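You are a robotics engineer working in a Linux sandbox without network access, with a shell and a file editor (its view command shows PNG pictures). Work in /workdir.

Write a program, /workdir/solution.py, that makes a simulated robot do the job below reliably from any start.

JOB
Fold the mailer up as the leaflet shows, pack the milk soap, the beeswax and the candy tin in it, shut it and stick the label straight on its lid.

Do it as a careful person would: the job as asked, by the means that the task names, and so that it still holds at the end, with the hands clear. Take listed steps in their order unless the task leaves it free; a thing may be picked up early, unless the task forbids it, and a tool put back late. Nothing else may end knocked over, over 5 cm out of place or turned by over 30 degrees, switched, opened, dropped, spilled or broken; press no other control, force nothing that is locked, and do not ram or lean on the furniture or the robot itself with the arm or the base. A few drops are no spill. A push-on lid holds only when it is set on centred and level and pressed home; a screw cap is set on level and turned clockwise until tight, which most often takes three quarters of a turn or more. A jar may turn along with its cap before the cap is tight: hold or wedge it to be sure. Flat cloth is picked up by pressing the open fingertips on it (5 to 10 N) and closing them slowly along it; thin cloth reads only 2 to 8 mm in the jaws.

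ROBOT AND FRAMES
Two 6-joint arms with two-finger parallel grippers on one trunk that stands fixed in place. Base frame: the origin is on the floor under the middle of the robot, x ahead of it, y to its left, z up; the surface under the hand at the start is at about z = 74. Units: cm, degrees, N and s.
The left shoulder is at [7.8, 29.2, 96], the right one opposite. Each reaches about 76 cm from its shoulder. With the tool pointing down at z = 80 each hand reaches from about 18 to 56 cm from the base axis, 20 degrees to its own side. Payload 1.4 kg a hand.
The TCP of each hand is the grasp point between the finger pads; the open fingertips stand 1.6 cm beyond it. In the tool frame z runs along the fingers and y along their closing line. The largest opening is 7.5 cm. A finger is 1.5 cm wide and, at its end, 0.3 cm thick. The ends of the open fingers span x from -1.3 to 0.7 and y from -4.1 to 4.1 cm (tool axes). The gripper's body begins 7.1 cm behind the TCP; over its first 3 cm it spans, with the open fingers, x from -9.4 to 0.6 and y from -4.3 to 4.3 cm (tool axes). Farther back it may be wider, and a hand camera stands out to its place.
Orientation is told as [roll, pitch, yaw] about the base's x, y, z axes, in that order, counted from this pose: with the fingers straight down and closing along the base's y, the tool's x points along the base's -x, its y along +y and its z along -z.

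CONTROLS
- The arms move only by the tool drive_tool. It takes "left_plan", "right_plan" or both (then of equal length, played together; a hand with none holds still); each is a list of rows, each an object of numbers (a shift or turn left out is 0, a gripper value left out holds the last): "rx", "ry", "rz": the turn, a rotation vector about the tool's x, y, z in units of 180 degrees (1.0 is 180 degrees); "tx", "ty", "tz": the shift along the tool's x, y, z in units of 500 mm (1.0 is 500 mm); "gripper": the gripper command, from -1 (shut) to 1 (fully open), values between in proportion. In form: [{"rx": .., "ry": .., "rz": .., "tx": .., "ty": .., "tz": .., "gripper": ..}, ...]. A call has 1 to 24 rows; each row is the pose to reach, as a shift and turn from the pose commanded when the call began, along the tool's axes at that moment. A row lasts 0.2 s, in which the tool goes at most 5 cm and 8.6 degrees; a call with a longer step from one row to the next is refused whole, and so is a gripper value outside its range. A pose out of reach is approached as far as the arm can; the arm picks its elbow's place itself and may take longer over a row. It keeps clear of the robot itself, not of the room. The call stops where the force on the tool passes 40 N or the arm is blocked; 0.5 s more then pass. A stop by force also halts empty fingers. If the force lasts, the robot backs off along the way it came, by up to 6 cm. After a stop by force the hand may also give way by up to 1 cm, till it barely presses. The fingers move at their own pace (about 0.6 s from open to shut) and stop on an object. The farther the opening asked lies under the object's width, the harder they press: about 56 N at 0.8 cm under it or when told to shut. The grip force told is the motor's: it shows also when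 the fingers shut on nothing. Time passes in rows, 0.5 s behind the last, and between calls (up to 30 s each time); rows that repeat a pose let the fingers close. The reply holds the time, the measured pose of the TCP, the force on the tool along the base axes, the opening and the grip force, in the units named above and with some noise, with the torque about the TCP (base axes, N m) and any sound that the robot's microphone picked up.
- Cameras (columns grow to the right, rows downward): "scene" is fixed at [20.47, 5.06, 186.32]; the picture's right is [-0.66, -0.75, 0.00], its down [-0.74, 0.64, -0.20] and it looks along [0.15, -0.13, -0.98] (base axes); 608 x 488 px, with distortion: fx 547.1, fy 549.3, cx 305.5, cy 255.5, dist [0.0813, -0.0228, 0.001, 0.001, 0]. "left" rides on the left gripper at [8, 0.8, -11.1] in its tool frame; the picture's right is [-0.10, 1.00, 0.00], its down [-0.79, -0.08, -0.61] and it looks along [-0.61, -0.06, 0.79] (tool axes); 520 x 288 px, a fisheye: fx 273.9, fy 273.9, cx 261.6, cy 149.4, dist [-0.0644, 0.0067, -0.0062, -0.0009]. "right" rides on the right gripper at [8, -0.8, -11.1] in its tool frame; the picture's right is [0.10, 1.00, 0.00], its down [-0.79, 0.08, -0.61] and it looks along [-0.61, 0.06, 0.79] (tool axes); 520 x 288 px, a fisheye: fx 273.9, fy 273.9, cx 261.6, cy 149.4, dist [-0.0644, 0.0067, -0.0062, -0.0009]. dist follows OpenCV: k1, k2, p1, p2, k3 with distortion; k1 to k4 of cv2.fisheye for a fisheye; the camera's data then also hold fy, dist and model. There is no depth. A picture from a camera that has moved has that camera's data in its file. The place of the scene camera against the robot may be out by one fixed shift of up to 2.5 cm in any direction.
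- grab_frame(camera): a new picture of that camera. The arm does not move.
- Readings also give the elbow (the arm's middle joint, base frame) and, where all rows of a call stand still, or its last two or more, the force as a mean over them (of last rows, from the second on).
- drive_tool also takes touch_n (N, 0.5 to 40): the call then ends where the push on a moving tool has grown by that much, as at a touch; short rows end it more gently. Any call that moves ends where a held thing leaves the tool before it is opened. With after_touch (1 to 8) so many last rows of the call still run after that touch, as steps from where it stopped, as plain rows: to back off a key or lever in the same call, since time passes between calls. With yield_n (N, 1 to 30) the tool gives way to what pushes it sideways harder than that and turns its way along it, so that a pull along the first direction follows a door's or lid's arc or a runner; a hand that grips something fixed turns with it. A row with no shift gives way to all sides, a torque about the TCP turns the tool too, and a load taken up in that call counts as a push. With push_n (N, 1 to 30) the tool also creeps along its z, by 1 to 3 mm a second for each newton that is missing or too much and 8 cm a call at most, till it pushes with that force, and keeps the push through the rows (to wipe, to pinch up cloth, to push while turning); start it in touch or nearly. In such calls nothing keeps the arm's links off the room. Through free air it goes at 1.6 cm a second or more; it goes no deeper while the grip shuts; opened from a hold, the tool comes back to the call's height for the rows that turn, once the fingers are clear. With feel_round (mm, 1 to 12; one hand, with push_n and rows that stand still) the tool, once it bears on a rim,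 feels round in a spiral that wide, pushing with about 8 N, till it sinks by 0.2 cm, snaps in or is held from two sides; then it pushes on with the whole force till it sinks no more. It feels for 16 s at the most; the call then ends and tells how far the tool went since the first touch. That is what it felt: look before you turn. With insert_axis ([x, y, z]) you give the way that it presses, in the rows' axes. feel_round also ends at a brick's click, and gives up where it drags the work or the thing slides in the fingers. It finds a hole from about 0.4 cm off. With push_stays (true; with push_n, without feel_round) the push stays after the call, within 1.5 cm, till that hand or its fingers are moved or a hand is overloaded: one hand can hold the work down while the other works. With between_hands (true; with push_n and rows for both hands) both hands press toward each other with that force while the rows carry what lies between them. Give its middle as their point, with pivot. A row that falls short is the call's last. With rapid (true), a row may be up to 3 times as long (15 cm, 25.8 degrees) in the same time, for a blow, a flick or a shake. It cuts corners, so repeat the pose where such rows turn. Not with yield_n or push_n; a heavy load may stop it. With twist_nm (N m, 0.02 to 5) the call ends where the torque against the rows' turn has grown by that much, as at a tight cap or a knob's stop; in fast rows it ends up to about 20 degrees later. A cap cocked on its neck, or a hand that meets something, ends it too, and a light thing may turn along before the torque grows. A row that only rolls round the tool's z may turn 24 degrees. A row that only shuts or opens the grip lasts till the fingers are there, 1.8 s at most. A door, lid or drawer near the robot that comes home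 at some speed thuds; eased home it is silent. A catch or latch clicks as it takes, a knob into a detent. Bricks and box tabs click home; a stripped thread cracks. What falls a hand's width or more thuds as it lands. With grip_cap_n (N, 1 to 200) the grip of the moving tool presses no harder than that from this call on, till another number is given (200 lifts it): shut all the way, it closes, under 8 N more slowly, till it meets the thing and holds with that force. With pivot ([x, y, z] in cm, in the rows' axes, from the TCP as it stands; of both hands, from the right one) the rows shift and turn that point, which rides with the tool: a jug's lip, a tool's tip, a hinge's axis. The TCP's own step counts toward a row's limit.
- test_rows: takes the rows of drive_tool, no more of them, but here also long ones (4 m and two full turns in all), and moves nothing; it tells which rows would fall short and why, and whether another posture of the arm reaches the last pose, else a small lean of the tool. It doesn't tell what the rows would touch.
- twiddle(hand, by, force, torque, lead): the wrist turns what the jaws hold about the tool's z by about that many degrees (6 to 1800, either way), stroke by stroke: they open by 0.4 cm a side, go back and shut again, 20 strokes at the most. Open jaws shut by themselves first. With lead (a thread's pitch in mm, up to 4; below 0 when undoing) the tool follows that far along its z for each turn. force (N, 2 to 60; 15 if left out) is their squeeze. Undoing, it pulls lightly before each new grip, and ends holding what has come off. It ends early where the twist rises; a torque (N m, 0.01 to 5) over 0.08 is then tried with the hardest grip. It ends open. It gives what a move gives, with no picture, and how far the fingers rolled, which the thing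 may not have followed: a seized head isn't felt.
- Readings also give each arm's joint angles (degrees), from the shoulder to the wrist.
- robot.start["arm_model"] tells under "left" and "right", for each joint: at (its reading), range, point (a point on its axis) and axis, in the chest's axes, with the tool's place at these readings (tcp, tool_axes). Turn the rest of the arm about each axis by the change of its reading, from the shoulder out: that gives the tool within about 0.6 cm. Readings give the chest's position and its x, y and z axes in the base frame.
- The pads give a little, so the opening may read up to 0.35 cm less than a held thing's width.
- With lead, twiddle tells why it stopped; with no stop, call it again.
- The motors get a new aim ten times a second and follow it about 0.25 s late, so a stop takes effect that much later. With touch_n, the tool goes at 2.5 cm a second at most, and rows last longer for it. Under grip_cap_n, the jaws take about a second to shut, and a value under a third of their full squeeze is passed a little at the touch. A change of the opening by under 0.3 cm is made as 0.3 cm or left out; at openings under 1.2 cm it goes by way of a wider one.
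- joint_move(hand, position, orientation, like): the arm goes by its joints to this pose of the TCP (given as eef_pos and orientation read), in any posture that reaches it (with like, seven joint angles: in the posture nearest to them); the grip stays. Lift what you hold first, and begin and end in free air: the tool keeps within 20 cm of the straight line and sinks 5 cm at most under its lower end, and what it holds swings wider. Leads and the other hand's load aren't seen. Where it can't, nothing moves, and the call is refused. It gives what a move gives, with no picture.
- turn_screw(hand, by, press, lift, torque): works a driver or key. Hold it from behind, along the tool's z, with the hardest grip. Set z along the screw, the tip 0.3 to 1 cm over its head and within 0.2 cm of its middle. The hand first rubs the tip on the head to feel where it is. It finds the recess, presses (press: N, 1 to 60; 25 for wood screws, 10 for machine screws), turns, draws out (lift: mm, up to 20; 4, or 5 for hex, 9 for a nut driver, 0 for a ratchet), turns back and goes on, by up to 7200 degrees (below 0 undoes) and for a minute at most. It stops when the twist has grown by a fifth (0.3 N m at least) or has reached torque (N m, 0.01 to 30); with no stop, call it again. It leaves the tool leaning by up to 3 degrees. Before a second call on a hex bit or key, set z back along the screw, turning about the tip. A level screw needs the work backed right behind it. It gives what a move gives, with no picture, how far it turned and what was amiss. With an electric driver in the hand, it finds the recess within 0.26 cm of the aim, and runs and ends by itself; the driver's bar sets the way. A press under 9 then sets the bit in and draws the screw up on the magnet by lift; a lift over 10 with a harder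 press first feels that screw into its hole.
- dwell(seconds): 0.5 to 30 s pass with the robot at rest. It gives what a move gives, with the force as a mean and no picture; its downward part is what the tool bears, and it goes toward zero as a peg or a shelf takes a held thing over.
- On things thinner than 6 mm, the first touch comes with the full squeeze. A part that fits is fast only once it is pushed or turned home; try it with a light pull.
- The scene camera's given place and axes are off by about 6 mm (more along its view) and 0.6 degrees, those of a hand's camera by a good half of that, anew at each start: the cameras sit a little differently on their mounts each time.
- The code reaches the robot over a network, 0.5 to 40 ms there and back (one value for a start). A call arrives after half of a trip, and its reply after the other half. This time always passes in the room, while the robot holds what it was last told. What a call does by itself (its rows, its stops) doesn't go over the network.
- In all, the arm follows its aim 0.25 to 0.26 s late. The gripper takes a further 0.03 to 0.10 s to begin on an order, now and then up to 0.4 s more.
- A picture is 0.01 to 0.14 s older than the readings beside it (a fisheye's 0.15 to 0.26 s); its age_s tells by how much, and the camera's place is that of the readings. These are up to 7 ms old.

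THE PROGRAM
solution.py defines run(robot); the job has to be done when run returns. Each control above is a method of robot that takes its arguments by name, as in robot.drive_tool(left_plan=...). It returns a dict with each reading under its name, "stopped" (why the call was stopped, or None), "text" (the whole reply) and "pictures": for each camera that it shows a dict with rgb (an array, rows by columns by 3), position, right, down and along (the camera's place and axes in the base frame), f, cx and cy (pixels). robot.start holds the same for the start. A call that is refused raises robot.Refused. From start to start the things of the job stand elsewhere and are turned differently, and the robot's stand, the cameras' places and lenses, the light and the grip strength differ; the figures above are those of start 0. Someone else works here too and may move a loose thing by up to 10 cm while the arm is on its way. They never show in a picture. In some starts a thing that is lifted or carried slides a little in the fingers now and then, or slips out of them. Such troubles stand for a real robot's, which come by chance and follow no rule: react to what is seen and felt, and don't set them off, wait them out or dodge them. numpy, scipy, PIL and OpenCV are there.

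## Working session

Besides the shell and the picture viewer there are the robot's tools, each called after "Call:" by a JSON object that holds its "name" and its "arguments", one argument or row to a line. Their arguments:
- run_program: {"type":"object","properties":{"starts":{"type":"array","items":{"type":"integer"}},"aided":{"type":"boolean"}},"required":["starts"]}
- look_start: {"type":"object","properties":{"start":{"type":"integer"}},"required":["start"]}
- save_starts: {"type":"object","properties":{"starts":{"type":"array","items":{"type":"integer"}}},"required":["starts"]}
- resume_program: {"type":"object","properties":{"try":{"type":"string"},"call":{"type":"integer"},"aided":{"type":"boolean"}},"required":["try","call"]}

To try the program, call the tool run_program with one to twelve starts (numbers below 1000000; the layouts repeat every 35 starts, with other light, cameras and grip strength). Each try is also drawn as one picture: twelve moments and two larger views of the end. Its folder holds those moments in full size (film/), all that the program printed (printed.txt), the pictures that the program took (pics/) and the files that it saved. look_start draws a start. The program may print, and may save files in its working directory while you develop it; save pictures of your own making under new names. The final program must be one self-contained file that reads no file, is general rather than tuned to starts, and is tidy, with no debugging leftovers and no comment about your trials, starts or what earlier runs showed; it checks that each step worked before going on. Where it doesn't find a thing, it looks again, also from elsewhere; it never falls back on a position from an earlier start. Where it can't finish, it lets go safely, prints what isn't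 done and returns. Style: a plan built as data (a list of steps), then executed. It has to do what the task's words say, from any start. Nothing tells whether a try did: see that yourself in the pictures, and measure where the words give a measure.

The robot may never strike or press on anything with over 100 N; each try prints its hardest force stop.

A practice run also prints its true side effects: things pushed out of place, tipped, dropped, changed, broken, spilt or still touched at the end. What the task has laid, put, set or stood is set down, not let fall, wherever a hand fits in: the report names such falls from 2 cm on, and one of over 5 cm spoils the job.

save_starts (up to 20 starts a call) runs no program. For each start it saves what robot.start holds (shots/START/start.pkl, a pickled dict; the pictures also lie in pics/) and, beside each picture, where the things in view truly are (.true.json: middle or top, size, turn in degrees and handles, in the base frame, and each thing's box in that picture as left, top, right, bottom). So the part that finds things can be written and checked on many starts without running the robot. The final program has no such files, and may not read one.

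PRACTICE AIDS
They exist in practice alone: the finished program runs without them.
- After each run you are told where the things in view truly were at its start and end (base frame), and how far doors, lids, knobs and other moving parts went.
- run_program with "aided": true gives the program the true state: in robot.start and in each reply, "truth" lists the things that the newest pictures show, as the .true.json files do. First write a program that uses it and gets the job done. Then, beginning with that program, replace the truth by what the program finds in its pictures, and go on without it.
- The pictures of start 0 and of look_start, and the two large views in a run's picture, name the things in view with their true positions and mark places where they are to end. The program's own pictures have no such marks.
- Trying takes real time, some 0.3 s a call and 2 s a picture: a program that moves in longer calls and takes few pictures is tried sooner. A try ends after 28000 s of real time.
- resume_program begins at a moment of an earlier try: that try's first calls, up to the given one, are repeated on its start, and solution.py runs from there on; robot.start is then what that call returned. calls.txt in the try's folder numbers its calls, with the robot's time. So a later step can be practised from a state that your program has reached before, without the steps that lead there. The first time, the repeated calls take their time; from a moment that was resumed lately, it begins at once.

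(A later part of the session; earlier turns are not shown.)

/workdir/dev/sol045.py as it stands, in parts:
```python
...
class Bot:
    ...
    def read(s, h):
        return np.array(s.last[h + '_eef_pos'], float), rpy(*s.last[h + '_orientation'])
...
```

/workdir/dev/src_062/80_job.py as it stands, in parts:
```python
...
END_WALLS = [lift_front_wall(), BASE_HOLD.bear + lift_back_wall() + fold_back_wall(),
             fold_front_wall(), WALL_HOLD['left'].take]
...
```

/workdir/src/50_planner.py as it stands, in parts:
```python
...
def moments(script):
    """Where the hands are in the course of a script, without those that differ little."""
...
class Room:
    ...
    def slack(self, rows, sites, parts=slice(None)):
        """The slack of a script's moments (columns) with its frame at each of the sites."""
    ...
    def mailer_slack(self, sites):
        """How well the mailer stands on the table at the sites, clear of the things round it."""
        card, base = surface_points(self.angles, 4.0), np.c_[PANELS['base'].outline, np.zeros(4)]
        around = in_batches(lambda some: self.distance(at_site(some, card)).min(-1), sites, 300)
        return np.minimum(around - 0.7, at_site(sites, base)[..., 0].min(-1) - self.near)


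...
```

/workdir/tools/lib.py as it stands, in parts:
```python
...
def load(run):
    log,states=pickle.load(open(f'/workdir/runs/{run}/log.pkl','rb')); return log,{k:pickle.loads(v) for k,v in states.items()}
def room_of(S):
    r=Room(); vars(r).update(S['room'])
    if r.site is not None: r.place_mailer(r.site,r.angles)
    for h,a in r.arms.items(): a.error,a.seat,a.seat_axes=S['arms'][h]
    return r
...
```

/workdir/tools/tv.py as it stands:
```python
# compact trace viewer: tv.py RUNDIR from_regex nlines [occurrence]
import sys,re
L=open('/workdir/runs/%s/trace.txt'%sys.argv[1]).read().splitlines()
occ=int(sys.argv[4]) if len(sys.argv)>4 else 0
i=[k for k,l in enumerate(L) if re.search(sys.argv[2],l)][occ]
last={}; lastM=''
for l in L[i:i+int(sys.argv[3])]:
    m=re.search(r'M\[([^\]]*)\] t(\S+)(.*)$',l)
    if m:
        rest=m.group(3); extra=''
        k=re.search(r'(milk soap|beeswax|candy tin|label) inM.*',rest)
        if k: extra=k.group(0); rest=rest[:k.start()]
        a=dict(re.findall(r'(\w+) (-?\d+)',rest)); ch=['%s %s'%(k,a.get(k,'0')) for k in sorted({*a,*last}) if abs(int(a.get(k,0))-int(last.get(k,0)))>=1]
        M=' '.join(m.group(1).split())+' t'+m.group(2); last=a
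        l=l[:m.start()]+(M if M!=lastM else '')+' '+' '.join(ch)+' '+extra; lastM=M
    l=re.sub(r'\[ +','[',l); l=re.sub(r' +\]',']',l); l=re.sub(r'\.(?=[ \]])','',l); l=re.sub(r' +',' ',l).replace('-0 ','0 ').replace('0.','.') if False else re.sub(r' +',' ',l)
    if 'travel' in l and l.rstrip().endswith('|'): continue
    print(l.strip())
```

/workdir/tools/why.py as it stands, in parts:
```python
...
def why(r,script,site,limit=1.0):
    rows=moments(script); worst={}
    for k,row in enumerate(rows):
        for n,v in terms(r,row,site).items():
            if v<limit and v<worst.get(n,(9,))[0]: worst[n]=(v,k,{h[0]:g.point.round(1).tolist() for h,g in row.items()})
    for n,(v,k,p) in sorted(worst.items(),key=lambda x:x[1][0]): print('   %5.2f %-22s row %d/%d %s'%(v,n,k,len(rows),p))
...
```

View /workdir/dev/v.jpg

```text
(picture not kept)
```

```bash
cd /workdir && cat > /tmp/b.py <<'E'
import sys
__name__='x'
exec(open('/workdir/tools/why.py').read())
for run,sites in (('062_start40',[[36,14,96],[35,14.2,98.6],[35.3,14.4,97.8],[35.5,15.5,96.7],[35.7,15.8,96.2]]),('062_start51',None)):
    log,st=load(run); keys=[k for k in st if k[0]==2]; r=room_of(st[keys[1]])
    rows=[row for s in END_WALLS for row in moments(s)]
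    print(run,r.near,r.leaflet,r.label,r.site)
    for s in sites or [r.site]:
        s=np.array(s,float); sl=r.slack(rows,s)[0]; print(s,sl.min().round(2),sl.argmin(),r.mailer_slack(s[None]).round(2)); why(r,sum(END_WALLS,[]),s,0.4)
E
python3 /tmp/b.py; grep -n -E "STEP 2 |STEP 3|SITE|TROUBLE|LOOK" runs/062_start51/trace.txt | cut -c1-130 | head -40
```

```text
062_start40 13.5 [60.84  8.    0.05] [ 45.5 -27.5   3. ] [35.33 14.42 97.83]
[36. 14. 96.] 0.16 164 [0.85]
    0.16 l trunk cam            row 170/171 {'l': [-5.6, 4.0, 3.8], 'r': [-15.6, 2.0, 9.0]}
[35.  14.2 98.6] -2.2 55 [1.73]
   -2.20 l trunk cam            row 61/171 {'l': [28.8, -0.7, 1.3], 'r': [-2.5, 0.0, 0.3]}
[35.3 14.4 97.8] -1.48 55 [1.47]
   -1.48 l trunk cam            row 61/171 {'l': [28.8, -0.7, 1.3], 'r': [-2.5, 0.0, 0.3]}
[35.5 15.5 96.7] -0.68 55 [1.34]
   -0.68 l trunk cam            row 61/171 {'l': [28.8, -0.7, 1.3], 'r': [-2.5, 0.0, 0.3]}
[35.7 15.8 96.2] -0.21 55 [1.19]
   -0.21 l trunk cam            row 61/171 {'l': [28.8, -0.7, 1.3], 'r': [-2.5, 0.0, 0.3]}
062_start51 36.0 [82.75  8.5  -0.  ] [ 64.1  -22.75 -18.  ] [ 39.65  18.84 -12.48]
[ 39.65  18.84 -12.48] -29.53 94 [-3.88]
   -29.53 l reach                row 100/171 {'l': [27.6, 0.0, 12.0], 'r': [-2.5, 0.0, 0.3]}
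   -21.05 l joint5               row 4/171 {'l': [10.0, 3.0, 0.3]}
   -21.02 r joint5               row 156/171 {'l': [2.0, 1.5, 0.3], 'r': [-6.1, 2.0, 5.2]}
   -16.74 l joint3               row 108/171 {'l': [9.2, 0.0, 4.1], 'r': [-2.5, 0.0, 0.3]}
   -10.69 r reach                row 13/171 {'l': [10.0, 3.0, 0.3], 'r': [-11.9, 2.3, 1.3]}
   -7.60 told upper/w5          row 10/171 {'l': [10.0, 3.0, 0.3], 'r': [-11.9, 2.3, 1.3]}
   -7.33 true upper/w5          row 5/171 {'l': [10.0, 3.0, 0.3], 'r': [-13.3, 2.3, 4.0]}
   -6.84 r trunk body           row 144/171 {'l': [2.0, 1.5, 0.3], 'r': [-13.6, 2.0, 1.0]}
   -6.70 r trunk rail-          row 143/171 {'l': [2.0, 1.5, 0.3], 'r': [-14.6, 2.0, 4.0]}
   -3.68 r trunk f3             row 37/171 {'l': [1.0, 3.0, 0.3], 'r': [-15.3, 3.0, 4.7]}
   -3.66 r trunk knuckle        row 53/171 {'l': [30.2, -0.7, 4.0], 'r': [-2.5, 0.0, 0.3]}
   -3.23 r trunk f2             row 38/171 {'l': [1.0, 3.0, 0.3], 'r': [-15.6, 3.0, 6.0]}
   -3.20 true upper/knuckle     row 15/171 {'l': [10.0, 3.0, 0.3], 'r': [-11.0, 3.0, 1.2]}
   -2.44 told upper/knuckle     row 19/171 {'l': [10.0, 3.0, 2.3], 'r': [-10.6, 3.0, 1.2]}
   -2.42 r trunk w5             row 16/171 {'l': [10.0, 3.0, 0.3], 'r': [-10.6, 3.0, 1.2]}
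   -2.23 r bent                 row 30/171 {'l': [1.0, 3.0, 0.3], 'r': [-10.4, 3.0, 1.4]}
   -2.11 l bent                 row 66/171 {'l': [26.2, 0.0, 2.5], 'r': [-2.5, 0.0, 0.3]}
   -1.24 r trunk wrist          row 51/171 {'l': [1.0, 3.0, 5.3], 'r': [-2.5, 0.0, 0.3]}
   -0.41 told f7/f4             row 154/171 {'l': [2.0, 1.5, 0.3], 'r': [-1.6, 2.0, 3.2]}
   -0.23 told f5/f1             row 153/171 {'l': [2.0, 1.5, 0.3], 'r': [-1.6, 2.0, 3.2]}
    0.20 told rail+/f4          row 155/171 {'l': [2.0, 1.5, 0.3], 'r': [-3.6, 2.0, 4.8]}
14:  35 #20  LOOK [ 47.1  20.6 -16.9]  | d [ 0.8 -0.2  0.1] M[ 46.3  20.8 -17. ] t0 
21:  65 #36  LOOK [ 47.1  20.6 -16.9]  | d [ 0.8 -0.2  0.1] M[ 46.3  20.8 -17. ] t0 
23:  65 #36 STEP 2 turn the blank across the table
24:  65 #36  SITE [48.  4. 90.] 1.0
31: 107 #45  LOOK [ 39.7  18.9 -12.1]  | d [ 0.9 -0.2  0.9] M[ 38.8  19.1 -13. ] t0 
44: 126 #55 TROUBLE the left hand is 0.0 cm open | M[ 38.8  19.  -13. ] t0 
50: 139 #65  LOOK [ 39.6  18.8 -12.5]  | d [ 0.8 -0.2  0.5] M[ 38.8  19.  -13. ] t0 
54: 139 #65 STEP 2 turn the blank across the table
55: 139 #65  SITE [48.  4. 90.] 1.0
67: 183 #78  LOOK [ 39.7  18.8 -12.5]  | d [ 0.9 -0.2  0.5] M[ 38.8  19.  -13. ] t0 
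77: 208 #87  LOOK [ 39.6  18.8 -12.5]  | d [ 0.8 -0.2  0.5] M[ 38.8  19.  -13. ] t0 
87: 232 #96  LOOK [ 39.5  18.6 -12.5]  | d [ 0.9 -0.2  0.5] M[ 38.6  18.8 -13. ] t0 
102: 258 #109  LOOK [ 39.5  18.6 -12.5]  | d [ 0.9 -0.1  0.5] M[ 38.6  18.7 -13. ] t0 
117: 286 #122  LOOK [ 40.5  18.7 -14.9]  | d [ 0.9 -0.1  0.1] M[ 39.6  18.8 -15. ] t0 
118: 286 #122  SITE [48.  4. 90.] 1.0
128: 324 #133  LOOK [ 48.9  16.5 -20.6]  | d [ 0.8 -0.1  0.4] M[ 48.1  16.6 -21. ] t0 
129: 324 #133  SITE [48.  4. 90.] 1.0
139: 360 #144  LOOK [ 51.6  16.2 -22.9]  | d [ 0.9 -0.   0.1] M[ 50.7  16.2 -23. ] t0 
140: 360 #144  SITE [48.  4. 90.] 1.0
150: 408 #157  LOOK [45.3 12.6 49.7]  | d [ 0.8 -0.1  0.7] M[44.5 12.7 49. ] t0 
151: 408 #157  SITE [48.  4. 90.] 1.0
161: 447 #168  LOOK [47.1 12.  44.1]  | d [ 0.9 -0.1  0.1] M[46.2 12.1 44. ] t0 
162: 447 #168  SITE [48.  4. 90.] 1.0
172: 488 #179  LOOK [48.  12.3 70.8]  | d [ 0.9 -0.1  0.8] M[47.1 12.4 70. ] t0 
173: 488 #179  SITE [48.  4. 90.] 1.0
183: 528 #190  LOOK [47.8  4.7 92.9]  | d [ 0.9 -0.1  0.9] M[46.9  4.8 92. ] t0 
184: 528 #190 TROUBLE the mailer does not get to its place | M[46.9  4.8 92. ] t0 
186: 531 #195  LOOK [47.8  4.7 92.8]  | d [ 0.9 -0.1  0.8] M[46.9  4.8 92. ] t0 
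190: 531 #195 STEP 2 turn the blank across the table
191: 531 #195 STEP 3 calibrate the arms again
198: 564 #213  LOOK [47.8  4.7 92.9]  | d [ 0.9 -0.1  0.9] M[46.9  4.8 92. ] t0 
206: 588 #230  LOOK [47.9  4.7 92.9]  | d [ 1.  -0.1  0.9] M[46.9  4.8 92. ] t0 
226: 634 #249  LOOK [47.9  4.8 92.9] front 24 | d [ 1.  -0.   0.9] M[46.9  4.8 92. ] t0 front 26
239: 668 #263  LOOK [47.9  4.8 92.9] back 50 | d [ 1.  -0.1  0.9] M[46.9  4.9 92. ] t0 back 50 front 19
249: 692 #273  LOOK [47.8  4.9 93.2] back 81 | d [ 0.9 -0.   1.2] M[46.9  4.9 92. ] t0 back 85 front 19 Lbe -12 Rbe -12
267: 744 #292  LOOK [47.9  5.1 92.4] back 82 front 83 | d [1.  0.2 0.4] M[46.9  4.9 92. ] t0 back 81 front 85 Lbe -12 Lfe -10 Rbe 
269: 744 #292  SITE [44. 12.  0.] 0.9
274: 766 #299  LOOK [44.1 12.1  0.2] back 79 | d [ 0.8 -0.1  0.2] M[43.3 12.2  0. ] t1 back 79 front 89 Lbe -12 Lfe -10 Rbe -12 Rf
287: 798 #312  LOOK [44.1 12.1  0.2] back 69 Rbe 85 Rfe 85 | d [ 0.9 -0.1  0.2] M[43.2 12.2  0. ] t0 back 68 front 90 Lbe -12 Lfe 
294: 813 #318  LOOK [44.1 12.1  0.2] back 87 | d [ 0.9 -0.1  0.2] M[43.2 12.2  0. ] t0 back 85 front 90 Lbe -12 Lfe -10 Rbe 84 Rfe
```

```bash
cd /workdir && python3 tools/tv.py 062_start50 "STEP 21" 48 | cut -c1-200; echo ------; python3 tools/tv.py 062_start55 "STEP 0" 16 | cut -c1-200
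```

```text
888 #364 STEP 21 pack the milk soap
892 #365 travel l [47 53 81.7] | 45.8 -2 0 t0
893 #367 SEEN milk soap left [50.5 55.1 30] d [-0.2 -0.2 0]
894 #368 l [3.7 56.7 3] err[0.2 -0.2 0] F[-3 -2 0] w7.04 g0 | milk soap inM [4.9 57.3 1] yaw 30 tilt 0
895 #369 l [4.8 57.3 0.8] err[-0.1 -0.2 0] F[-2 -2 2] w7.04 g0 | milk soap inM [4.9 57.3 1] yaw 30 tilt 0
899 #370 l [4.8 57.3 0.8] err[0.4 0.1 0.2] F[-1 -1 1] w4.57 g13 | milk soap inM [5.1 57.1 1] yaw 30 tilt 0
901 #371 l [4.8 57.3 3.8] err[-0.3 -0.3 -0.7] F[2 -1 -2] w4.57 g13 | milk soap inM [4.4 56.7 3] yaw 30 tilt 2
906 #374 l [0.8 -3.2 8] err[-0.4 0.1 -0.4] F[-4 5 0] w4.57 g12 | milk soap inM [0.2 -3.2 7.5] yaw 0 tilt 2
908 #375 l [0.8 -3.2 3] err[-0.5 0.1 -0.2] F[-2 2 0] w4.57 g12 | milk soap inM [0.2 -3.2 2.7] yaw 0 tilt 2
910 #376 l [0.8 -3.2 1] err[-0.2 -0.2 0.3] F[-1 -1 2] w4.57 g13 | milk soap inM [0.4 -3.4 1.3] yaw 0 tilt 1
912 #377 l [0.8 -3.2 1] err[-0.1 -0.3 0.3] F[1 0 0] w5.27 g0 | milk soap inM [0.5 -3.4 1.3] yaw -1 tilt 0
913 #378 l [0.8 -3.2 3.3] err[-0.4 0.1 -0.5] F[2 -2 -1] w5.27 g0 | milk soap inM [0.4 -3.3 1.3] yaw -2 tilt 0
915 #379 l [0.8 0.6 3.4] err[-0.3 0.2 -0.6] F[1 -3 1] w4.55 g9 | milk soap inM [0.5 0.8 1.4] yaw -1 tilt 0
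918 #380 l [0.8 0.6 1.3] err[1 -1.3 1.2] F[3 -4 0] w4.55 g9 | 46.3 -3.3 0 t0 milk soap inM [1.4 0.5 1.4] yaw -1 tilt 3
919 #381 l [-1 0.6 9.5] err[-0.1 0.1 -0.7] F[-1 1 -2] w4.55 g9 | milk soap inM [-1.5 2.1 7.6] yaw 0 tilt 3
926 #384 LOOK [46.5 -3.5 0.4] back 89 | d [0.2 -0.2 0.4]
926 #384 SEEN milk soap scene None
926 #385 HEARD thud
934 #388 SEEN beeswax left [54.7 45.4 19] d [-0.1 -0.2 2]
934 #388 SEEN candy tin left [38.4 54.4 8] d [0.2 -0.4 -27]
934 #388 SEEN milk soap left None
940 #391 SEEN milk soap left None
945 #394 SEEN milk soap left [44 26.8 36] d [0 -0.3 0]
945 #394 SEEN beeswax left [54.7 45.4 19] d [-0.1 -0.2 2]
945 #394 SEEN candy tin left [38.4 54.4 8] d [0.2 -0.4 -27]
945 #394 TROUBLE the milk soap is not in the box |
954 #400 LOOK [46.5 -3.5 0.4] back 89 | d [0.2 -0.2 0.4]
954 #400 SEEN milk soap scene [44 27 36] d [0 -0.1 0]
954 #400 SEEN beeswax scene [54.7 45.4 19] d [-0.1 -0.2 2]
954 #400 SEEN candy tin scene [38.4 54.4 8] d [0.2 -0.4 -27]
954 #400 SEEN milk soap scene [44 27 36] d [0 -0.1 0]
954 #400 SEEN beeswax scene [54.7 45.4 19] d [-0.1 -0.2 2]
954 #400 SEEN candy tin scene [38.4 54.4 8] d [0.2 -0.4 -27]
954 #400 STEP 21 pack the milk soap
962 #405 SEEN milk soap left [44 26.8 36] d [0 -0.3 0]
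964 #406 l [-3.3 29.6 3] err[-0.1 0.1 -0.3] F[-3 1 1] w6.89 g0 | milk soap inM [-2.3 30.4 1] yaw 36 tilt 0
965 #407 l [-2.3 30.3 0.8] err[-0.1 0.1 -0.1] F[-1 -1 1] w6.89 g0 | milk soap inM [-2.3 30.4 1] yaw 36 tilt 0
969 #408 l [-2.3 30.3 0.8] err[0.2 0.1 -0.1] F[-1 -1 0] w4.55 g21 | milk soap inM [-2.2 30.2 1] yaw 35 tilt 0
------
0 #0 STEP 0 find the blank, the items and the label
5 #3 travel l [7.9 51.9 99] | 40.3 5.4 -10 t0
10 #5 TROUBLE the blank is not to be seen |
15 #10 STEP 0 find the blank, the items and the label
23 #15 SEEN label scene [47.6 -22.8 38] d [-1.3 0.2 0]
23 #15 SEEN milk soap scene [42.5 38.3 -86] d [-1.6 -0.4 3]
23 #15 SEEN beeswax scene [62.6 43.2 44.5] d [-1.7 -0.4 -0.5]
23 #15 SEEN candy tin scene [56.7 24.2 -6.5] d [-1.4 -0.1 36.5]
23 #15 STEP 1 calibrate the arms
```

```bash
cd /workdir && for r in 45 48 51; do echo == $r; n=$(grep -n TROUBLE runs/062_start$r/trace.txt | head -1 | cut -d: -f1); sed -n "$((n-9)),$((n+9))p" runs/062_start$r/trace.txt | sed -E 's/M\[[^]]*\] t[0-9]+//' | cut -c1-170; done
```

```text
== 45
 112 #50    travel l [38.4 29.5 81.7] |  
 113 #52  SEEN beeswax left [ 38.   25.8 -90.5] d [-2.3 -1.6 -0.5]
 114 #53    l [11.8 21.5  3. ] err[-0.  -0.1  0. ] F[-1  0  1] w5.47 g0 |   beeswax inM [11.2 20.2  0.8] yaw 65 tilt 0
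 116 #54    l [11.3 20.4  0.8] err[-0.1 -0.1 -0.1] F[-1  0  1] w5.47 g0 |   beeswax inM [11.2 20.2  0.8] yaw 65 tilt 0
 120 #55    l [11.3 20.4  0.8] err[-0.3 -0.1 -0.2] F[1 0 1] w2.96 g10 |   beeswax inM [10.9 20.3  0.9] yaw 65 tilt 0
 121 #56    l [11.3 20.4  3.8] err[-0.2 -0.2 -0. ] F[ 1  0 -1] w2.96 g11 |   beeswax inM [11.  20.3  4. ] yaw 65 tilt 0
 121 #57 SLIP stopped in row 6 (left hand): the held t  
 125 #58    r [-37.2 -37.3  25. ] err[-0.1  0.1 -0.1] F[ 0  0 -1] w7.5 g0 |   beeswax inM [14.7 22.3  0.8] yaw 76 tilt 0
 129 #59    travel l [53.  56.  77.8] |  
 129 #59 TROUBLE the left hand is 0.0 cm open |  
 132 #62    l [38.  40.9  3.8] err[-0.1  0.2 -0.1] F[-3 -1  0] w1.2 g0 |   
 134 #63    l [35.  40.7 10. ] err[ 0.1  0.1 -0.4] F[4 0 0] w1.2 g0 |   
 136 #64    travel l [21.6 45.6 99. ] |  
 137 #65    travel r [ 21.6 -45.6  99. ] |  
 141 #68    travel l [ 0.3 51.3 99. ] |  
 141 #69  LOOK [36.8  2.6 26. ]  | d [-1.9 -1.8  1. ]  
 141 #69  SEEN milk soap scene [41.1 55.2 41.5] d [-2.5 -2.4  3.5]
 141 #69  SEEN beeswax scene [ 40.4  28.9 -79.5] d [-2.2 -1.9 -0.5]
 141 #69  SEEN candy tin scene [45.5 29.1  2. ] d [-2.1 -1.7  1. ]
== 48
 146 #61  SEEN candy tin scene [ 53.1  29.4 -13. ] d [-0.7 -0.3 21. ]
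 150 #62    travel l [49.1 29.2 81.7] |  
 151 #64  SEEN candy tin left [54.4 29.4 20. ] d [ 0.6 -0.3 54. ]
 152 #65    l [13.4 21.4  3. ] err[-0.1 -0.  -0.1] F[-1 -1  1] w7.05 g0 |   candy tin inM [13.2 21.5  0.9] yaw -28 tilt 0
 154 #66    l [14.6 21.5  0.8] err[-0.1  0.1 -0. ] F[-2 -1  0] w7.05 g0 |   candy tin inM [13.2 21.5  0.9] yaw -28 tilt 0
 158 #67    l [14.6 21.5  0.8] err[0.3 0.2 0.1] F[0 0 2] w4.74 g16 |   candy tin inM [13.2 21.3  0.9] yaw -29 tilt 0
 158 #68 SLIP stopped in row 4 (left hand): the held t  
 160 #69    r [-11.1 -55.2  25.2] err[-0.   0.   0.1] F[ 2 -1  2] w7.5 g0 |   candy tin inM [12.6 21.2  0.9] yaw -38 tilt 0
 161 #70    l [14.6 21.5  3.8] err[-0.  -0.3 -0.1] F[-3  0 -1] w1.17 g0 |   candy tin inM [12.6 21.2  0.9] yaw -38 tilt 0
 161 #70 TROUBLE the left hand is 1.17 cm open |  
 164 #73    l [14.6 21.5  3.8] err[ 0.1 -0.2 -0.1] F[0 1 0] w1.2 g0 |   
 166 #74    l [11.6 21.1 10. ] err[-0.  -0.4 -0.3] F[2 1 0] w1.2 g0 |   
 168 #75    travel l [21.6 45.6 99. ] |  
 169 #76    travel r [ 21.6 -45.6  99. ] |  
 173 #79    travel l [ 0.3 51.3 99. ] |  
 173 #80  LOOK [37.7  9.4 -5.8]  | d [-0.7 -0.3  0.2]  
 173 #80  SEEN milk soap scene [35.  58.9 47.5] d [-0.8 -0.6  2.5]
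 173 #80  SEEN beeswax scene [56.4 59.1 34. ] d [-0.9 -0.6  4. ]
 173 #80  SEEN candy tin scene [52.5 29.2  5. ] d [-0.7 -0.3 49. ]
== 51
 113 #46    travel l [62.1 23.2 81.7] |  
 114 #48  SEEN candy tin left [67.3 23.6 10.5] d [ 2.1 -0.1  5.5]
 115 #49    l [24.9  9.9  3. ] err[-0.1  0.1  0.1] F[-1 -1  0] w7.3 g0 |   candy tin inM [24.7 10.4  0.9] yaw 18 tilt 0
 117 #50    l [26.  10.4  0.8] err[-0.   0.1  0.1] F[-6 -1  0] w7.3 g0 |   candy tin inM [24.7 10.4  0.9] yaw 18 tilt 0
 120 #51    l [26.  10.4  0.8] err[0.  0.1 0.1] F[-2  0  1] w4.81 g12 |   candy tin inM [24.8 10.2  0.9] yaw 17 tilt 0
 122 #52    l [26.  10.4  3.8] err[-0.5  0.  -0.9] F[-3 -1 -1] w4.81 g12 |   candy tin inM [24.3 10.2  2.8] yaw 17 tilt 1
 122 #53 SLIP stopped in row 8 (left hand): the held t  
 126 #54    r [ -3.3 -65.6  25.1] err[-0.   0.   0.1] F[1 0 2] w7.5 g0 |   candy tin inM [21.7 24.1  0.9] yaw 5 tilt 0
 126 #55    travel l [60.  60.  77.8] |  
 126 #55 TROUBLE the left hand is 0.0 cm open |  
 130 #58    l [11.3 44.4  3.8] err[-0.4  0.2 -0.5] F[1 2 0] w1.2 g0 |   
 131 #59    l [ 9.  42.5 10. ] err[-0.3  0.2 -0.4] F[4 3 0] w1.2 g0 |   
 134 #60    travel l [21.6 45.6 99. ] |  
 135 #61    travel r [ 21.6 -45.6  99. ] |  
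 139 #64    travel l [ 0.3 51.3 99. ] |  
 139 #65  LOOK [ 39.6  18.8 -12.5]  | d [ 0.8 -0.2  0.5]  
 139 #65  SEEN milk soap scene [ 42.   54.5 -12.5] d [ 0.8 -0.3  5.5]
 139 #65  SEEN beeswax scene [ 76.2  36.5 -90. ] d [ 0.5  0.1 -3. ]
 139 #65  SEEN candy tin scene [66.  37.5  0. ] d [ 0.6 -0.1  8. ]
```

```bash
cd /workdir && grep -n "def item_grip" -A75 src/40_scripts.py; grep -n "ITEMS" -B3 -A6 src/30_mailer.py | head -50; sed -n 1,95p src/40_scripts.py
```

```text
360:def item_grip(item, lean, back=0.0):
361-    """In an item's frame: the open fingers on either side of it, or drawn back from there."""
362-    goal = leaning(0.8 * UP, 0, lean, item.width + 2.4)
363-    return shifted(goal, -back * goal.axes[:, 2])
364-
365-
366-def held(item):
367-    return Holding('left', item.width - 0.7, item.width + 0.5)
368-
369-
370-def pick_up(item, lean, squeeze):
371-    shut = item_grip(item, lean)._replace(width=0.0)
372-    return [move('left', item_grip(item, lean, 2.5)), move('left', item_grip(item, lean), step=0.8),
373-            move('left', shut, hold=6, grip_cap_n=squeeze), held(item),
374-            move('left', shifted(shut, 3 * UP), step=0.8), held(item)]
375-
376-
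377-def set_down(item, lean):
378-    shut = item_grip(item, lean)._replace(width=0.0)
379-    return [Travel('left', shifted(shut, 3 * UP)), held(item), move('left', shut, step=0.7, hold=1),
380-            move('left', item_grip(item, lean), hold=3), move('left', item_grip(item, lean, 6))]
381-
382-
383-def rake(item, tilt, camera_side):
384-    """Reach over a far item, with x pointing away from the shoulder, and draw it nearer."""
385-    at = stance((0, 0), X, camera_side * Y)
386-    beyond = item.length / 2 + item.height * np.tan(np.radians(tilt)) + 0.5
387-    return [Travel('left', at(beyond - 2, 0, 5, tilt)),
388-            *press('left', at(beyond, 0, 0, tilt), -2 * UP, 3),
389-            move('left', at(beyond - 15, 0, 0, tilt, force=-2 * UP), step=1.5),
390-            move('left', at(beyond - 13, 0, 1, tilt), at(beyond - 13, 0, 6, tilt))]
391-
392-
393-def put_in(item, lean):
394-    hand, (y, nudged) = 'left', item.place
395-
396-    def at(y, z, width=0.0, x=0.8):
397-        return leaning([x, y, z], 0, lean, width)
398-
399-    script = [Travel(hand, at(15, 4.5, x=-3)), Glance(), held(item),
400-              move(hand, at(14.5, 9.6, x=-2), at(y, 9.6, x=-1), at(y, 8), step=3), held(item),
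401-              move(hand, at(y, 3), step=1.5), held(item),
402-              move(hand, at(y, 1.05), step=0.6, hold=2),
403-              move(hand, at(y, 1, item.width + 0.7), hold=3),
404-              move(hand, at(y, 3.3, item.width + 0.7), step=1.2)]
405-    end = at(y, 9.5, item.width + 0.7, -1)
406-    if nudged != y:
407-        side, half = np.sign(y), item.width / 2
408-        beside, touching = y - side * (half + 1.5), nudged - side * (half + 0.35)
409-        end = at(beside, 9.5, x=-1)
410-        script += [move(hand, at(y, 3.4), at(beside, 3.4), hold=1),
411-                   move(hand, at(beside, 1.1), at(touching, 1.1), at(beside, 1.3), step=0.7)]
412-    return script + [move(hand, end)]
413-
414-
415-WING_SLANT = {'left': 37, 'right': 33}   # unlike, so that the wrists pass above one another
416-
417-
418-def wing_grip(hand, wing, lid, width=0.0, out=0.0, reach=3.9):
419-    axes, shift = fold_panels({'back': 89, 'lid': lid + 1, hand + ' wing': wing})[hand + ' wing']
420-    c, s = cos_sin(WING_SLANT[hand])
421-    along = np.array([-c, -SIGN[hand] * s, 0])
422-    point = np.array([LID_HINGE + 6.3, SIGN[hand] * (WING_Y + reach), 0]) - out * along
423-    return pointing(axes @ point + shift, axes @ along, axes @ [-s, SIGN[hand] * c, 0], width)
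424-
425-
426-def across_lid(lean, tilt=25):
427-    """The axes of the right hand with its fingers down and closing along the mailer's x."""
428-    return rot(-lean * Y) @ rot(tilt * X) @ np.array([[0, -1, 0], [-1, 0, 0], [0, 0, -1.0]])
429-
430-
431-def straddle(lid, tuck, radius, push=0.0, lean=10, tilt=25, widest=6.0):
432-    """The right hand astride the lid's front crease, its nearer pad on the tuck flap."""
433-    angles, width = {'back': 90, 'lid': lid, 'tuck': tuck}, widest
434-    point = on_panel('tuck', angles, TUCK_HINGE + radius, 0, -CARD / 2)
435-    if tuck > 52:
7-Item = namedtuple('Item', 'length width height place')
8-
9-# `place` is where along the mailer's y the item is set down and where it is then nudged to.
10:ITEMS = {'milk soap': Item(7.2, 4.6, 2.0, (-3.2, -4.8)),
11-         'beeswax': Item(7.8, 3.0, 1.7, (3.6, 5.6)),
12-         'candy tin': Item(4.9, 4.9, 1.8, (0.8, 0.8))}
13-LABEL_SIZE = (9.0, 6.0)
14-FEEDER_SIZE, FEEDER_BEHIND_LABEL = np.array([12.0, 12.0, 7.5]), 3.8
15-
16-
# ---------------------------------------------------------------- scripts

# The entries of a script:
Move = namedtuple('Move', 'goals step turn hold options')   # straight through the hands' goals
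Travel = namedtuple('Travel', 'hand goal')                  # by a free path; no goal: to rest
Scoop = namedtuple('Scoop', 'hand ahead moves undo')        # repeated till the edge is caught
Seat = namedtuple('Seat', 'moves')                          # left out once a click has been heard
Wait = namedtuple('Wait', 'seconds')
Folded = namedtuple('Folded', 'angles')                     # where the creases should now stand
Glance = namedtuple('Glance', '')                           # the mailer must not have moved
Holding = namedtuple('Holding', 'hand least most')          # the opening must lie in this range

# One hand's hold on the mailer while the other works: the scripts to take it, to bear down on
# it and to leave it.
Hold = namedtuple('Hold', 'hand take bear leave')


def both(goals, step=4.0, turn=6.5, hold=0, **options):
    return Move(goals, step, turn, hold, options)


def move(hand, *goals, **how):
    return both({hand: list(goals)}, **how)


def shifted(goal, shift):
    return goal._replace(point=goal.point + shift)


def pushing(goal, force):
    return goal._replace(force=np.array(force, float))


def on_card(hand):
    return Holding(hand, 0.08, 0.8)


def placed_goal(site, goal):
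    """A goal given in the frame of a site, in the room's frame."""
    axes, origin = frame(site)
    return goal._replace(point=apply(axes, goal.point) + origin, axes=axes @ goal.axes,
                         force=apply(axes, goal.force))


def pointing(point, along, camera_side, width=0.0, force=ZERO):
    z = unit(along)
    x = unit(camera_side - dot(camera_side, z)[..., None] * z)
    axes = np.stack([x, np.cross(z, x), z], -1)
    return Goal(np.array(point, float), axes, width, np.array(force, float), ZERO)


def leaning(point, toward, tilt, width=0.0, force=ZERO):
    """Fingers down and tilted so that they point toward a bearing, the camera trailing."""
    c, s = cos_sin(np.asarray(tilt, float)[..., None])
    return pointing(point, s * heading(toward) - c * UP, -heading(toward), width, force)


def stance(origin, ahead, near):
    """Goals for a hand that works along `ahead` (u), with its camera on the `near` side (v).
    `tilt` lays the hand back against u and `lean` toward v; `finger` picks the leading (1) or
    trailing (-1) pad as the contact and `corner` a point along its end."""
    origin, basis = np.array([*origin, 0.0]), np.c_[ahead, near, UP]
    handedness = round(np.linalg.det(basis))
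    upright = np.array([[0, 1, 0], [1, 0, 0], [0, 0, -1.0]])

    def goal(u, v, z, tilt=0, lean=0, yaw=0, spin=0, width=0.0, force=ZERO, finger=0, corner=0):
        axes = rot(yaw * UP) @ rot(-tilt * Y) @ rot(-lean * X) @ rot(spin * UP) @ upright
        return Goal(origin + basis @ [u, v, z], basis @ axes * [1, handedness, 1], width,
                    basis @ force, np.array([corner, finger * width / 2 * handedness, 0]))
    return goal


def side_stance(hand, y=WALL_Y):
    return stance((0, SIGN[hand] * y), -SIGN[hand] * Y, -X)


def press(hand, goal, force, height):
    """Come down on a point from a height and bear on it."""
    return [move(hand, shifted(goal, UP * height), shifted(goal, UP)),
            move(hand, goal, pushing(goal, force), step=0.4)]


def bearing_down(hand, goal):
    """Build up a goal's force so slowly that the robot does not take the arm for blocked."""
    shares = np.linspace(1, 0, int(norm(goal.force) / 1.5) + 1)[::-1]
    return move(hand, *[pushing(goal, share * goal.force) for share in shares])


def scoop(hand, at, length, v):
    """Get a finger under a flat panel whose edge lies at u = -length: its pad lifts the edge by
    friction, and the hand then rolls back about a corner of the pad till the edge slides up it."""
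    def pad(u, z, force=ZERO, pose=(7, 0, 10)):
        return at(u - length, v - 0.7, z, *pose, width=3.8, force=force, finger=-1, corner=-0.7)

    down, push = (0, 0, -4), (5, 0, 0.3)
```

```bash
cd /workdir && cat src/70_robot.py; cat tools/dbg.py
```

```text
# ---------------------------------------------------------------- driving

ROW_KEYS = ('tx', 'ty', 'tz', 'rx', 'ry', 'rz', 'gripper')
ROWS_A_CALL, ROW_SHIFT, ROW_TURN = 24, 4.7, 8.1


class Rig:
    """The robot itself: turns tracks of goals into its rows, and its frames into Pictures."""

    def __init__(self, robot, arms):
        self.robot, self.arms, self.reply, self.heard = robot, arms, robot.start, ''
        self.scene_pose = camera_pose(robot.start['pictures']['scene'])
        self.sent, self.aimed, self.lag, self.unsure = {}, {}, {}, set()
        for hand, arm in arms.items():
            tip, axes = self.reading(hand)
            position, view = camera_pose(robot.start['pictures'][hand])
            arm.seat, arm.seat_axes = (position - tip) @ axes, axes.T @ view
            self.adopt_reading(hand)

    def reading(self, hand):
        turn = Rotation.from_euler('xyz', self.reply[hand + '_orientation'], degrees=True)
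        axes = turn.as_matrix() @ LEVEL
        return self.reply[hand + '_eef_pos'] + FINGERTIP * axes[:, 2], axes

    def opening(self, hand):
        return self.reply[hand + '_grip_width']

    def joints(self, hand):
        return self.arms[hand].nominal_joints(*self.reading(hand))[0]

    def contact(self, hand):
        """Where the point of contact of the hand's last goal truly is."""
        tip, axes = self.arms[hand].posture(self.joints(hand))[:2]
        return tip + axes @ self.aimed[hand].offset

    def hulls(self, hand):
        """The arm's true hull, and the one by which the robot keeps the other arm off it."""
        arm = self.arms[hand]
        return [arm.hull(posture, self.opening(hand))
                for posture in (arm.posture(self.joints(hand)), arm.nominal(self.sent[hand]))]

    def adopt(self, hand, q):
        """Take these joint readings as the ones commanded."""
        width = self.aimed[hand].width if hand in self.aimed else self.opening(hand)
        self.aimed[hand] = Goal(*self.arms[hand].posture(q)[:2], width, ZERO, ZERO)
        self.sent[hand], self.lag[hand] = q, np.zeros(6)

    def adopt_reading(self, hand):
        self.adopt(hand, self.joints(hand))
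        self.unsure.add(hand)

    def call(self, control, **arguments):
        try:
            reply = getattr(self.robot, control)(**arguments)
        except self.robot.Refused as refusal:
            raise Trouble(f'the robot refused: {refusal}') from refusal
        self.reply = {**self.reply, **reply}
        self.heard += reply.get('heard') or ''
        short = [line for line in reply['text'].splitlines()
                 if 'short by' in line or 'out of reach' in line]
        if reply['stopped'] or short:
            reason = reply['stopped'] or short[0]
            for hand in HANDS:
                if hand + '_plan' in arguments or 'out of reach' not in reason:
                    self.adopt_reading(hand)
            raise Trouble(reason)
        return reply

    def synchronise(self, hand):
        """Rows count from the commanded pose, which is unknown at first and after a stop."""
        q = np.clip(self.sent[hand], JOINT_RANGE[0] + 2, JOINT_RANGE[1] - 2)
        tip, axes = self.arms[hand].nominal(q)[:2]
        orientation = Rotation.from_matrix(axes @ LEVEL).as_euler('xyz', degrees=True)
        self.call('joint_move', hand=hand, position=(tip - FINGERTIP * axes[:, 2]).tolist(),
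                  orientation=orientation.tolist(), like=list(self.reply[hand + '_joint angles']))
        self.adopt(hand, q)
        self.unsure.discard(hand)

    def commands(self, hand, track):
        """The joint aims, from the present one on, that make the soft joints follow a track."""
        arm, goals, lags = self.arms[hand], stack([self.aimed[hand], *track]), [self.lag[hand]]
        q = arm.joints(goals)[0]
        for change in np.diff(q, axis=0):
            lags.append(np.clip(lags[-1] + 3 * change, -JOINT_FRICTION, JOINT_FRICTION))
        self.aimed[hand], self.lag[hand] = track[-1], lags[-1]
        return np.r_[[self.sent[hand]], np.clip(q + arm.preload(q, goals) + lags, *JOINT_RANGE)[1:]]

    def tool_poses(self, hand, q):
        tip, axes = self.arms[hand].nominal(q)[:2]
        return tip - FINGERTIP * axes[..., 2], axes

    def plan_rows(self, hand, q, widths):
        """The rows that take a hand from its present aim through these joint readings."""
        tcp, axes = self.tool_poses(hand, np.r_[[self.sent[hand]], q])
        values = np.c_[(tcp[1:] - tcp[0]) @ axes[0] / 50, turn_between(axes[0], axes[1:]) / 180,
                       np.clip(np.divide(widths, 3.75) - 1, -1, 1)]
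        self.sent[hand] = q[-1]
        return [dict(zip(ROW_KEYS, row)) for row in values.tolist()]

    def follow(self, tracks, slips=3, **options):
        """Play tracks of equal length, with as many rows between their goals as it takes. The
        robot stops both hands when card slides out from between the fingers; that is most often
        meant, so they go on, and the scripts themselves check what has to be held."""
        before = dict(self.aimed)
        aims, counts = {hand: self.commands(hand, track) for hand, track in tracks.items()}, []
        for hand, q in aims.items():
            tcp, axes = self.tool_poses(hand, q)
            counts += [norm(np.diff(tcp, axis=0)) / ROW_SHIFT, abs(np.diff(q, axis=0)).max(1) / 9,
                       norm(turn_between(axes[:-1], axes[1:])) / ROW_TURN]
        counts = np.max(counts, 0).astype(int) + 1
        rows = [(k, share) for k, count in enumerate(counts)
                for share in np.arange(1, count + 1) / count]
        for first in range(0, len(rows), ROWS_A_CALL):
            index, share = map(np.array, zip(*rows[first:first + ROWS_A_CALL]))
            plans = {hand + '_plan': self.plan_rows(
                hand, q[index] + share[:, None] * (q[index + 1] - q[index]),
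                [tracks[hand][k].width for k in index]) for hand, q in aims.items()}
            try:
                self.call('drive_tool', **plans, **options)
            except Trouble as trouble:
                if not slips or 'left the tool' not in str(trouble):
                    raise
                row = re.search(r'row (\d+)', str(trouble))
                reached = index[:int(row[1]) if row else None][-1]
                for hand in before.keys() - tracks.keys():
                    self.move(bearing_down(hand, before[hand]))
                return self.follow({hand: track[reached:] for hand, track in tracks.items()},
                                   slips - 1)

    def move(self, entry, site=None):
        """Play a Move whose goals are given in the frame of a site, or else of the room."""
        goals = {hand: [goal if site is None else placed_goal(site, goal) for goal in goals]
                 for hand, goals in entry.goals.items()}
        tracks = interpolate(self.aimed, goals, entry.step, entry.turn)
        self.follow({hand: track + entry.hold * track[-1:] for hand, track in tracks.items()},
                    **entry.options)

    def frame(self, camera):
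        """A camera's frame and its true pose; for a hand's camera also the joint readings."""
        if camera == 'scene':
            return self.call('grab_frame', camera=camera)['pictures'][camera], self.scene_pose, None
        self.call('dwell', seconds=0.6)
        data = self.call('grab_frame', camera=camera)['pictures'][camera]
        q = self.arms[camera].camera_joints(*camera_pose(data))
        return data, self.arms[camera].camera(q), q


import pickle, time, sys, traceback
np.set_printoptions(precision=1, suppress=True, linewidth=200)
_G = globals(); STOP = _G.get('STOP', 99); TRIES = _G.get('TR', TRIES); FROM = None
TN = {'front wall': 'front', 'back wall': 'back', 'lid': 'lid', 'tuck flap': 'tuck'}
for _s in HANDS:
    for _a, _b in (('front ear', 'front ear'), ('back ear', 'back ear'), ('outer wall', 'outer'), ('wall top', 'top'), ('inner wall', 'inner'), ('lid wing', 'wing')): TN[_s + ' ' + _a] = _s + ' ' + _b
short = lambda k: k[0].upper() + ''.join(w[0] for w in k.split()[1:]) if ' ' in k else k
class D: t0 = 0; things = {}; ang = {}; calls = 0; log = []; trace = []; job = None; pic = None; states = {}
def tr(*a): D.trace.append('%4.0f #%d ' % (D.job.rig.reply['time'], D.calls) + ' '.join(map(str, a)))
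def pr(*a): tr(*a); print(D.trace[-1])
def tsite(n, d=90):
    t = D.things.get(n); return np.array([*t['centre'][:2], wrap(t['yaw'] + d)]) if t else np.zeros(3)
def angs(a): return ' '.join('%s %.0f' % (short(k), v) for k, v in sorted(a.items()) if abs(v) > 2.5)
def state(): return 'M%s t%s %s' % (tsite('mailer'), D.things.get('mailer', {}).get('tilt'), angs({k: v for k, v in D.ang.items() if len(D.job.clicked) < 2 or 'wing' in k or k in ('lid', 'tuck') or abs(v - 90) > 16})) if D.things else ''
def thing(n):
    t = D.things.get(n)
    if not t: return ''
    m = tsite('mailer'); return '%s inM %s yaw %.0f tilt %s' % (n, (np.array(t['centre']) - frame(m)[1]) @ frame(m)[0], wrap(t['yaw'] + 90 * (n == 'label') - m[2], 180), t['tilt'])
class Spy:
    def __init__(s, r):
        global FROM, PLAN
        s.r = r; s.start = r.start; s.Refused = r.Refused
        if 'FROMS' in _G:
            s.start = r.dwell(seconds=0.5); t, i, S = min(FROMS, key=lambda f: abs(f[0] + 0.8 - s.start['time'])); FROM = i, pickle.loads(S); FROM[1]['calls'] += 1
        D.t0 = s.start['time']; PLAN = PLAN[:STOP]; D.skip = FROM[0] if FROM else 0
    def __getattr__(s, n):
        def f(**a):
            rep = getattr(s.r, n)(**a); D.calls += 1
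            if rep.get('time', 0) > _G.get('TMAX', 1500) + D.t0: raise RuntimeError('time cap')
            for t in rep.get('truth', []):
                D.things[t['name']] = t
                if 'now' in t and t['name'][7:] in TN: D.ang[TN[t['name'][7:]]] = t['now']
            if rep.get('stopped') and 'left the tool' in rep['stopped']: tr('SLIP', rep['stopped'][:40], state())
            if rep.get('heard'): tr('HEARD', rep['heard'])
            if n == 'grab_frame': D.pic = (D.calls, a['camera'], {k: v for k, v in rep['pictures'][a['camera']].items() if k != 'rgb'})
            return rep
        return f
def snapshot(j):
    r, g = j.room, j.rig; plain = lambda x: tuple(x)
    return dict(room={k: getattr(r, k) for k in ('near', 'right', 'left', 'leaflet', 'label', 'items', 'site', 'angles')}, arms={h: (a.error, a.seat, a.seat_axes) for h, a in r.arms.items()},
                rig=dict(scene_pose=g.scene_pose, sent=g.sent, lag=g.lag, heard=g.heard, unsure=g.unsure), aimed={h: tuple(x) for h, x in g.aimed.items()},
                job={k: v for k, v in vars(j).items() if k not in ('room', 'rig', 'holder', 'sights', 'overview', 'label_hold', 'failed_grips')}, label_hold=j.label_hold and tuple(j.label_hold), sights={h: [tuple(x) for x in v] for h, v in j.sights.items()},
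                holder=j.holder and ('base' if j.holder is BASE_HOLD else j.holder.hand), calls=D.calls)
def note(kind, **k):
    D.log.append(pickle.loads(pickle.dumps(dict(kind=kind, pic=D.pic, things=D.things, ang=D.ang, state={a: b for a, b in snapshot(D.job).items() if a != 'sights'}, **k))))
def save():
    open('trace.txt', 'w').write('\n'.join(D.trace) + '\n'); pickle.dump((D.log, D.states), open('log.pkl', 'wb'))
_move = Rig.move
def _m(s, entry, site=None):
    try: _move(s, entry, site)
    finally:
        Q = frame(D.job.room.site)[0]; o = []
        for h in entry.goals: o.append('%s %s err%s F%s w%s g%.0f' % (h[0], (s.aimed[h].point - frame(D.job.room.site)[1]) @ Q, (s.contact(h) - s.aimed[h].point) @ Q, (np.array(s.reply[h + '_contact_force']) @ Q).round().astype(int), s.opening(h), s.reply[h + '_gripper_force']))
        tr('  ', *o, '|', state(), thing(D.job.carried))
Rig.move = _m
_Job = Job
class Job(_Job):
    def __init__(s, robot):
        if FROM: robot.start = {**robot.start, 'pictures': {c: dict(position=[0, 0, 0], right=X, down=Y, along=UP) for c in ('scene', *HANDS)}}
        super().__init__(robot); D.job = s
        if FROM:
            S = FROM[1]; vars(s.room).update(S['room']); s.room.place_mailer(s.room.site, s.room.angles); vars(s.rig).update(S['rig']); vars(s).update(S['job']); D.calls = S['calls']
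            for h, a in s.room.arms.items(): a.error, a.seat, a.seat_axes = S['arms'][h]; s.rig.aimed[h] = Goal(*S['aimed'][h]); s.sights[h] = [Sight(*x) for x in S['sights'][h]]
            s.overview = s.picture('scene'); s.label_hold = S.get('label_hold') and LabelHold(*S['label_hold'])
            s.holder = {None: None, 'base': BASE_HOLD, **WALL_HOLD}[S['holder']]
    def travel(s, hand, goal):
        n = D.calls; super().travel(hand, goal)
        if D.calls > n: tr('   travel', hand[0], goal.point, '|', state())
    def look(s, *a, **k):
        before = s.room.site, s.room.angles
        try: super().look(*a, **k)
        finally: note('look', before=before); tr(' LOOK', s.room.site, angs({k: s.room.angles.get(k, 0) for k in s.loose}), '| d', np.r_[s.room.site[:2] - tsite('mailer')[:2], wrap(s.room.site[2] - tsite('mailer')[2])], state())
    def glance(s):
        try: return super().glance()
        finally: note('glance')
    def sighted(s, picture, name, *a):
        r = super().sighted(picture, name, *a); note('sighted', name=name, found=r, pose=(picture.position, picture.axes))
        t = tsite(name, 90 * (name == 'label')); tr(' SEEN', name, D.pic[1], r, '' if r is None else 'd %s' % np.r_[r[:2] - t[:2], wrap(r[2] - t[2], 180)]); return r
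    def back_off(s):
        pr('TROUBLE', sys.exc_info()[1], '|', state()); s.rig.robot.grab_frame(camera='scene'); super().back_off()
_cal = calibrate
def calibrate(arm, sights):
    n = _cal(arm, sights); tr(' CAL', n, len(sights), arm.error); return n
_fl = fit_label
def fit_label(*a):
    r = _fl(*a); tr(' LABEL', r, 'expected', a[3], thing('label')); return r
_cp = choose_peeling
def choose_peeling(*a):
    r = _cp(*a); tr(' PEEL', tuple(r[0]), r[1:]); return r
_cs = choose_site
def choose_site(*a):
    r = _cs(*a); tr(' SITE', r[0], round(r[1], 2)); return r
def _wrap(i, st):
    def act(job, *a):
        if i < D.skip: return
        D.skip = 0
        D.states[i, D.calls] = pickle.dumps(snapshot(job)); tr('STEP', i, st.name); save(); st.action(job, *a)
    return st._replace(action=act)
PLAN = [_wrap(i, p) for i, p in enumerate(PLAN)]
_run = run
def run(robot):
    try: _run(Spy(robot))
    except Exception: print(traceback.format_exc()[-900:]); tr(traceback.format_exc())
    finally: pr('END', state(), *[thing(n) for n in (*ITEMS, 'label') if STOP > 21]); save()
```

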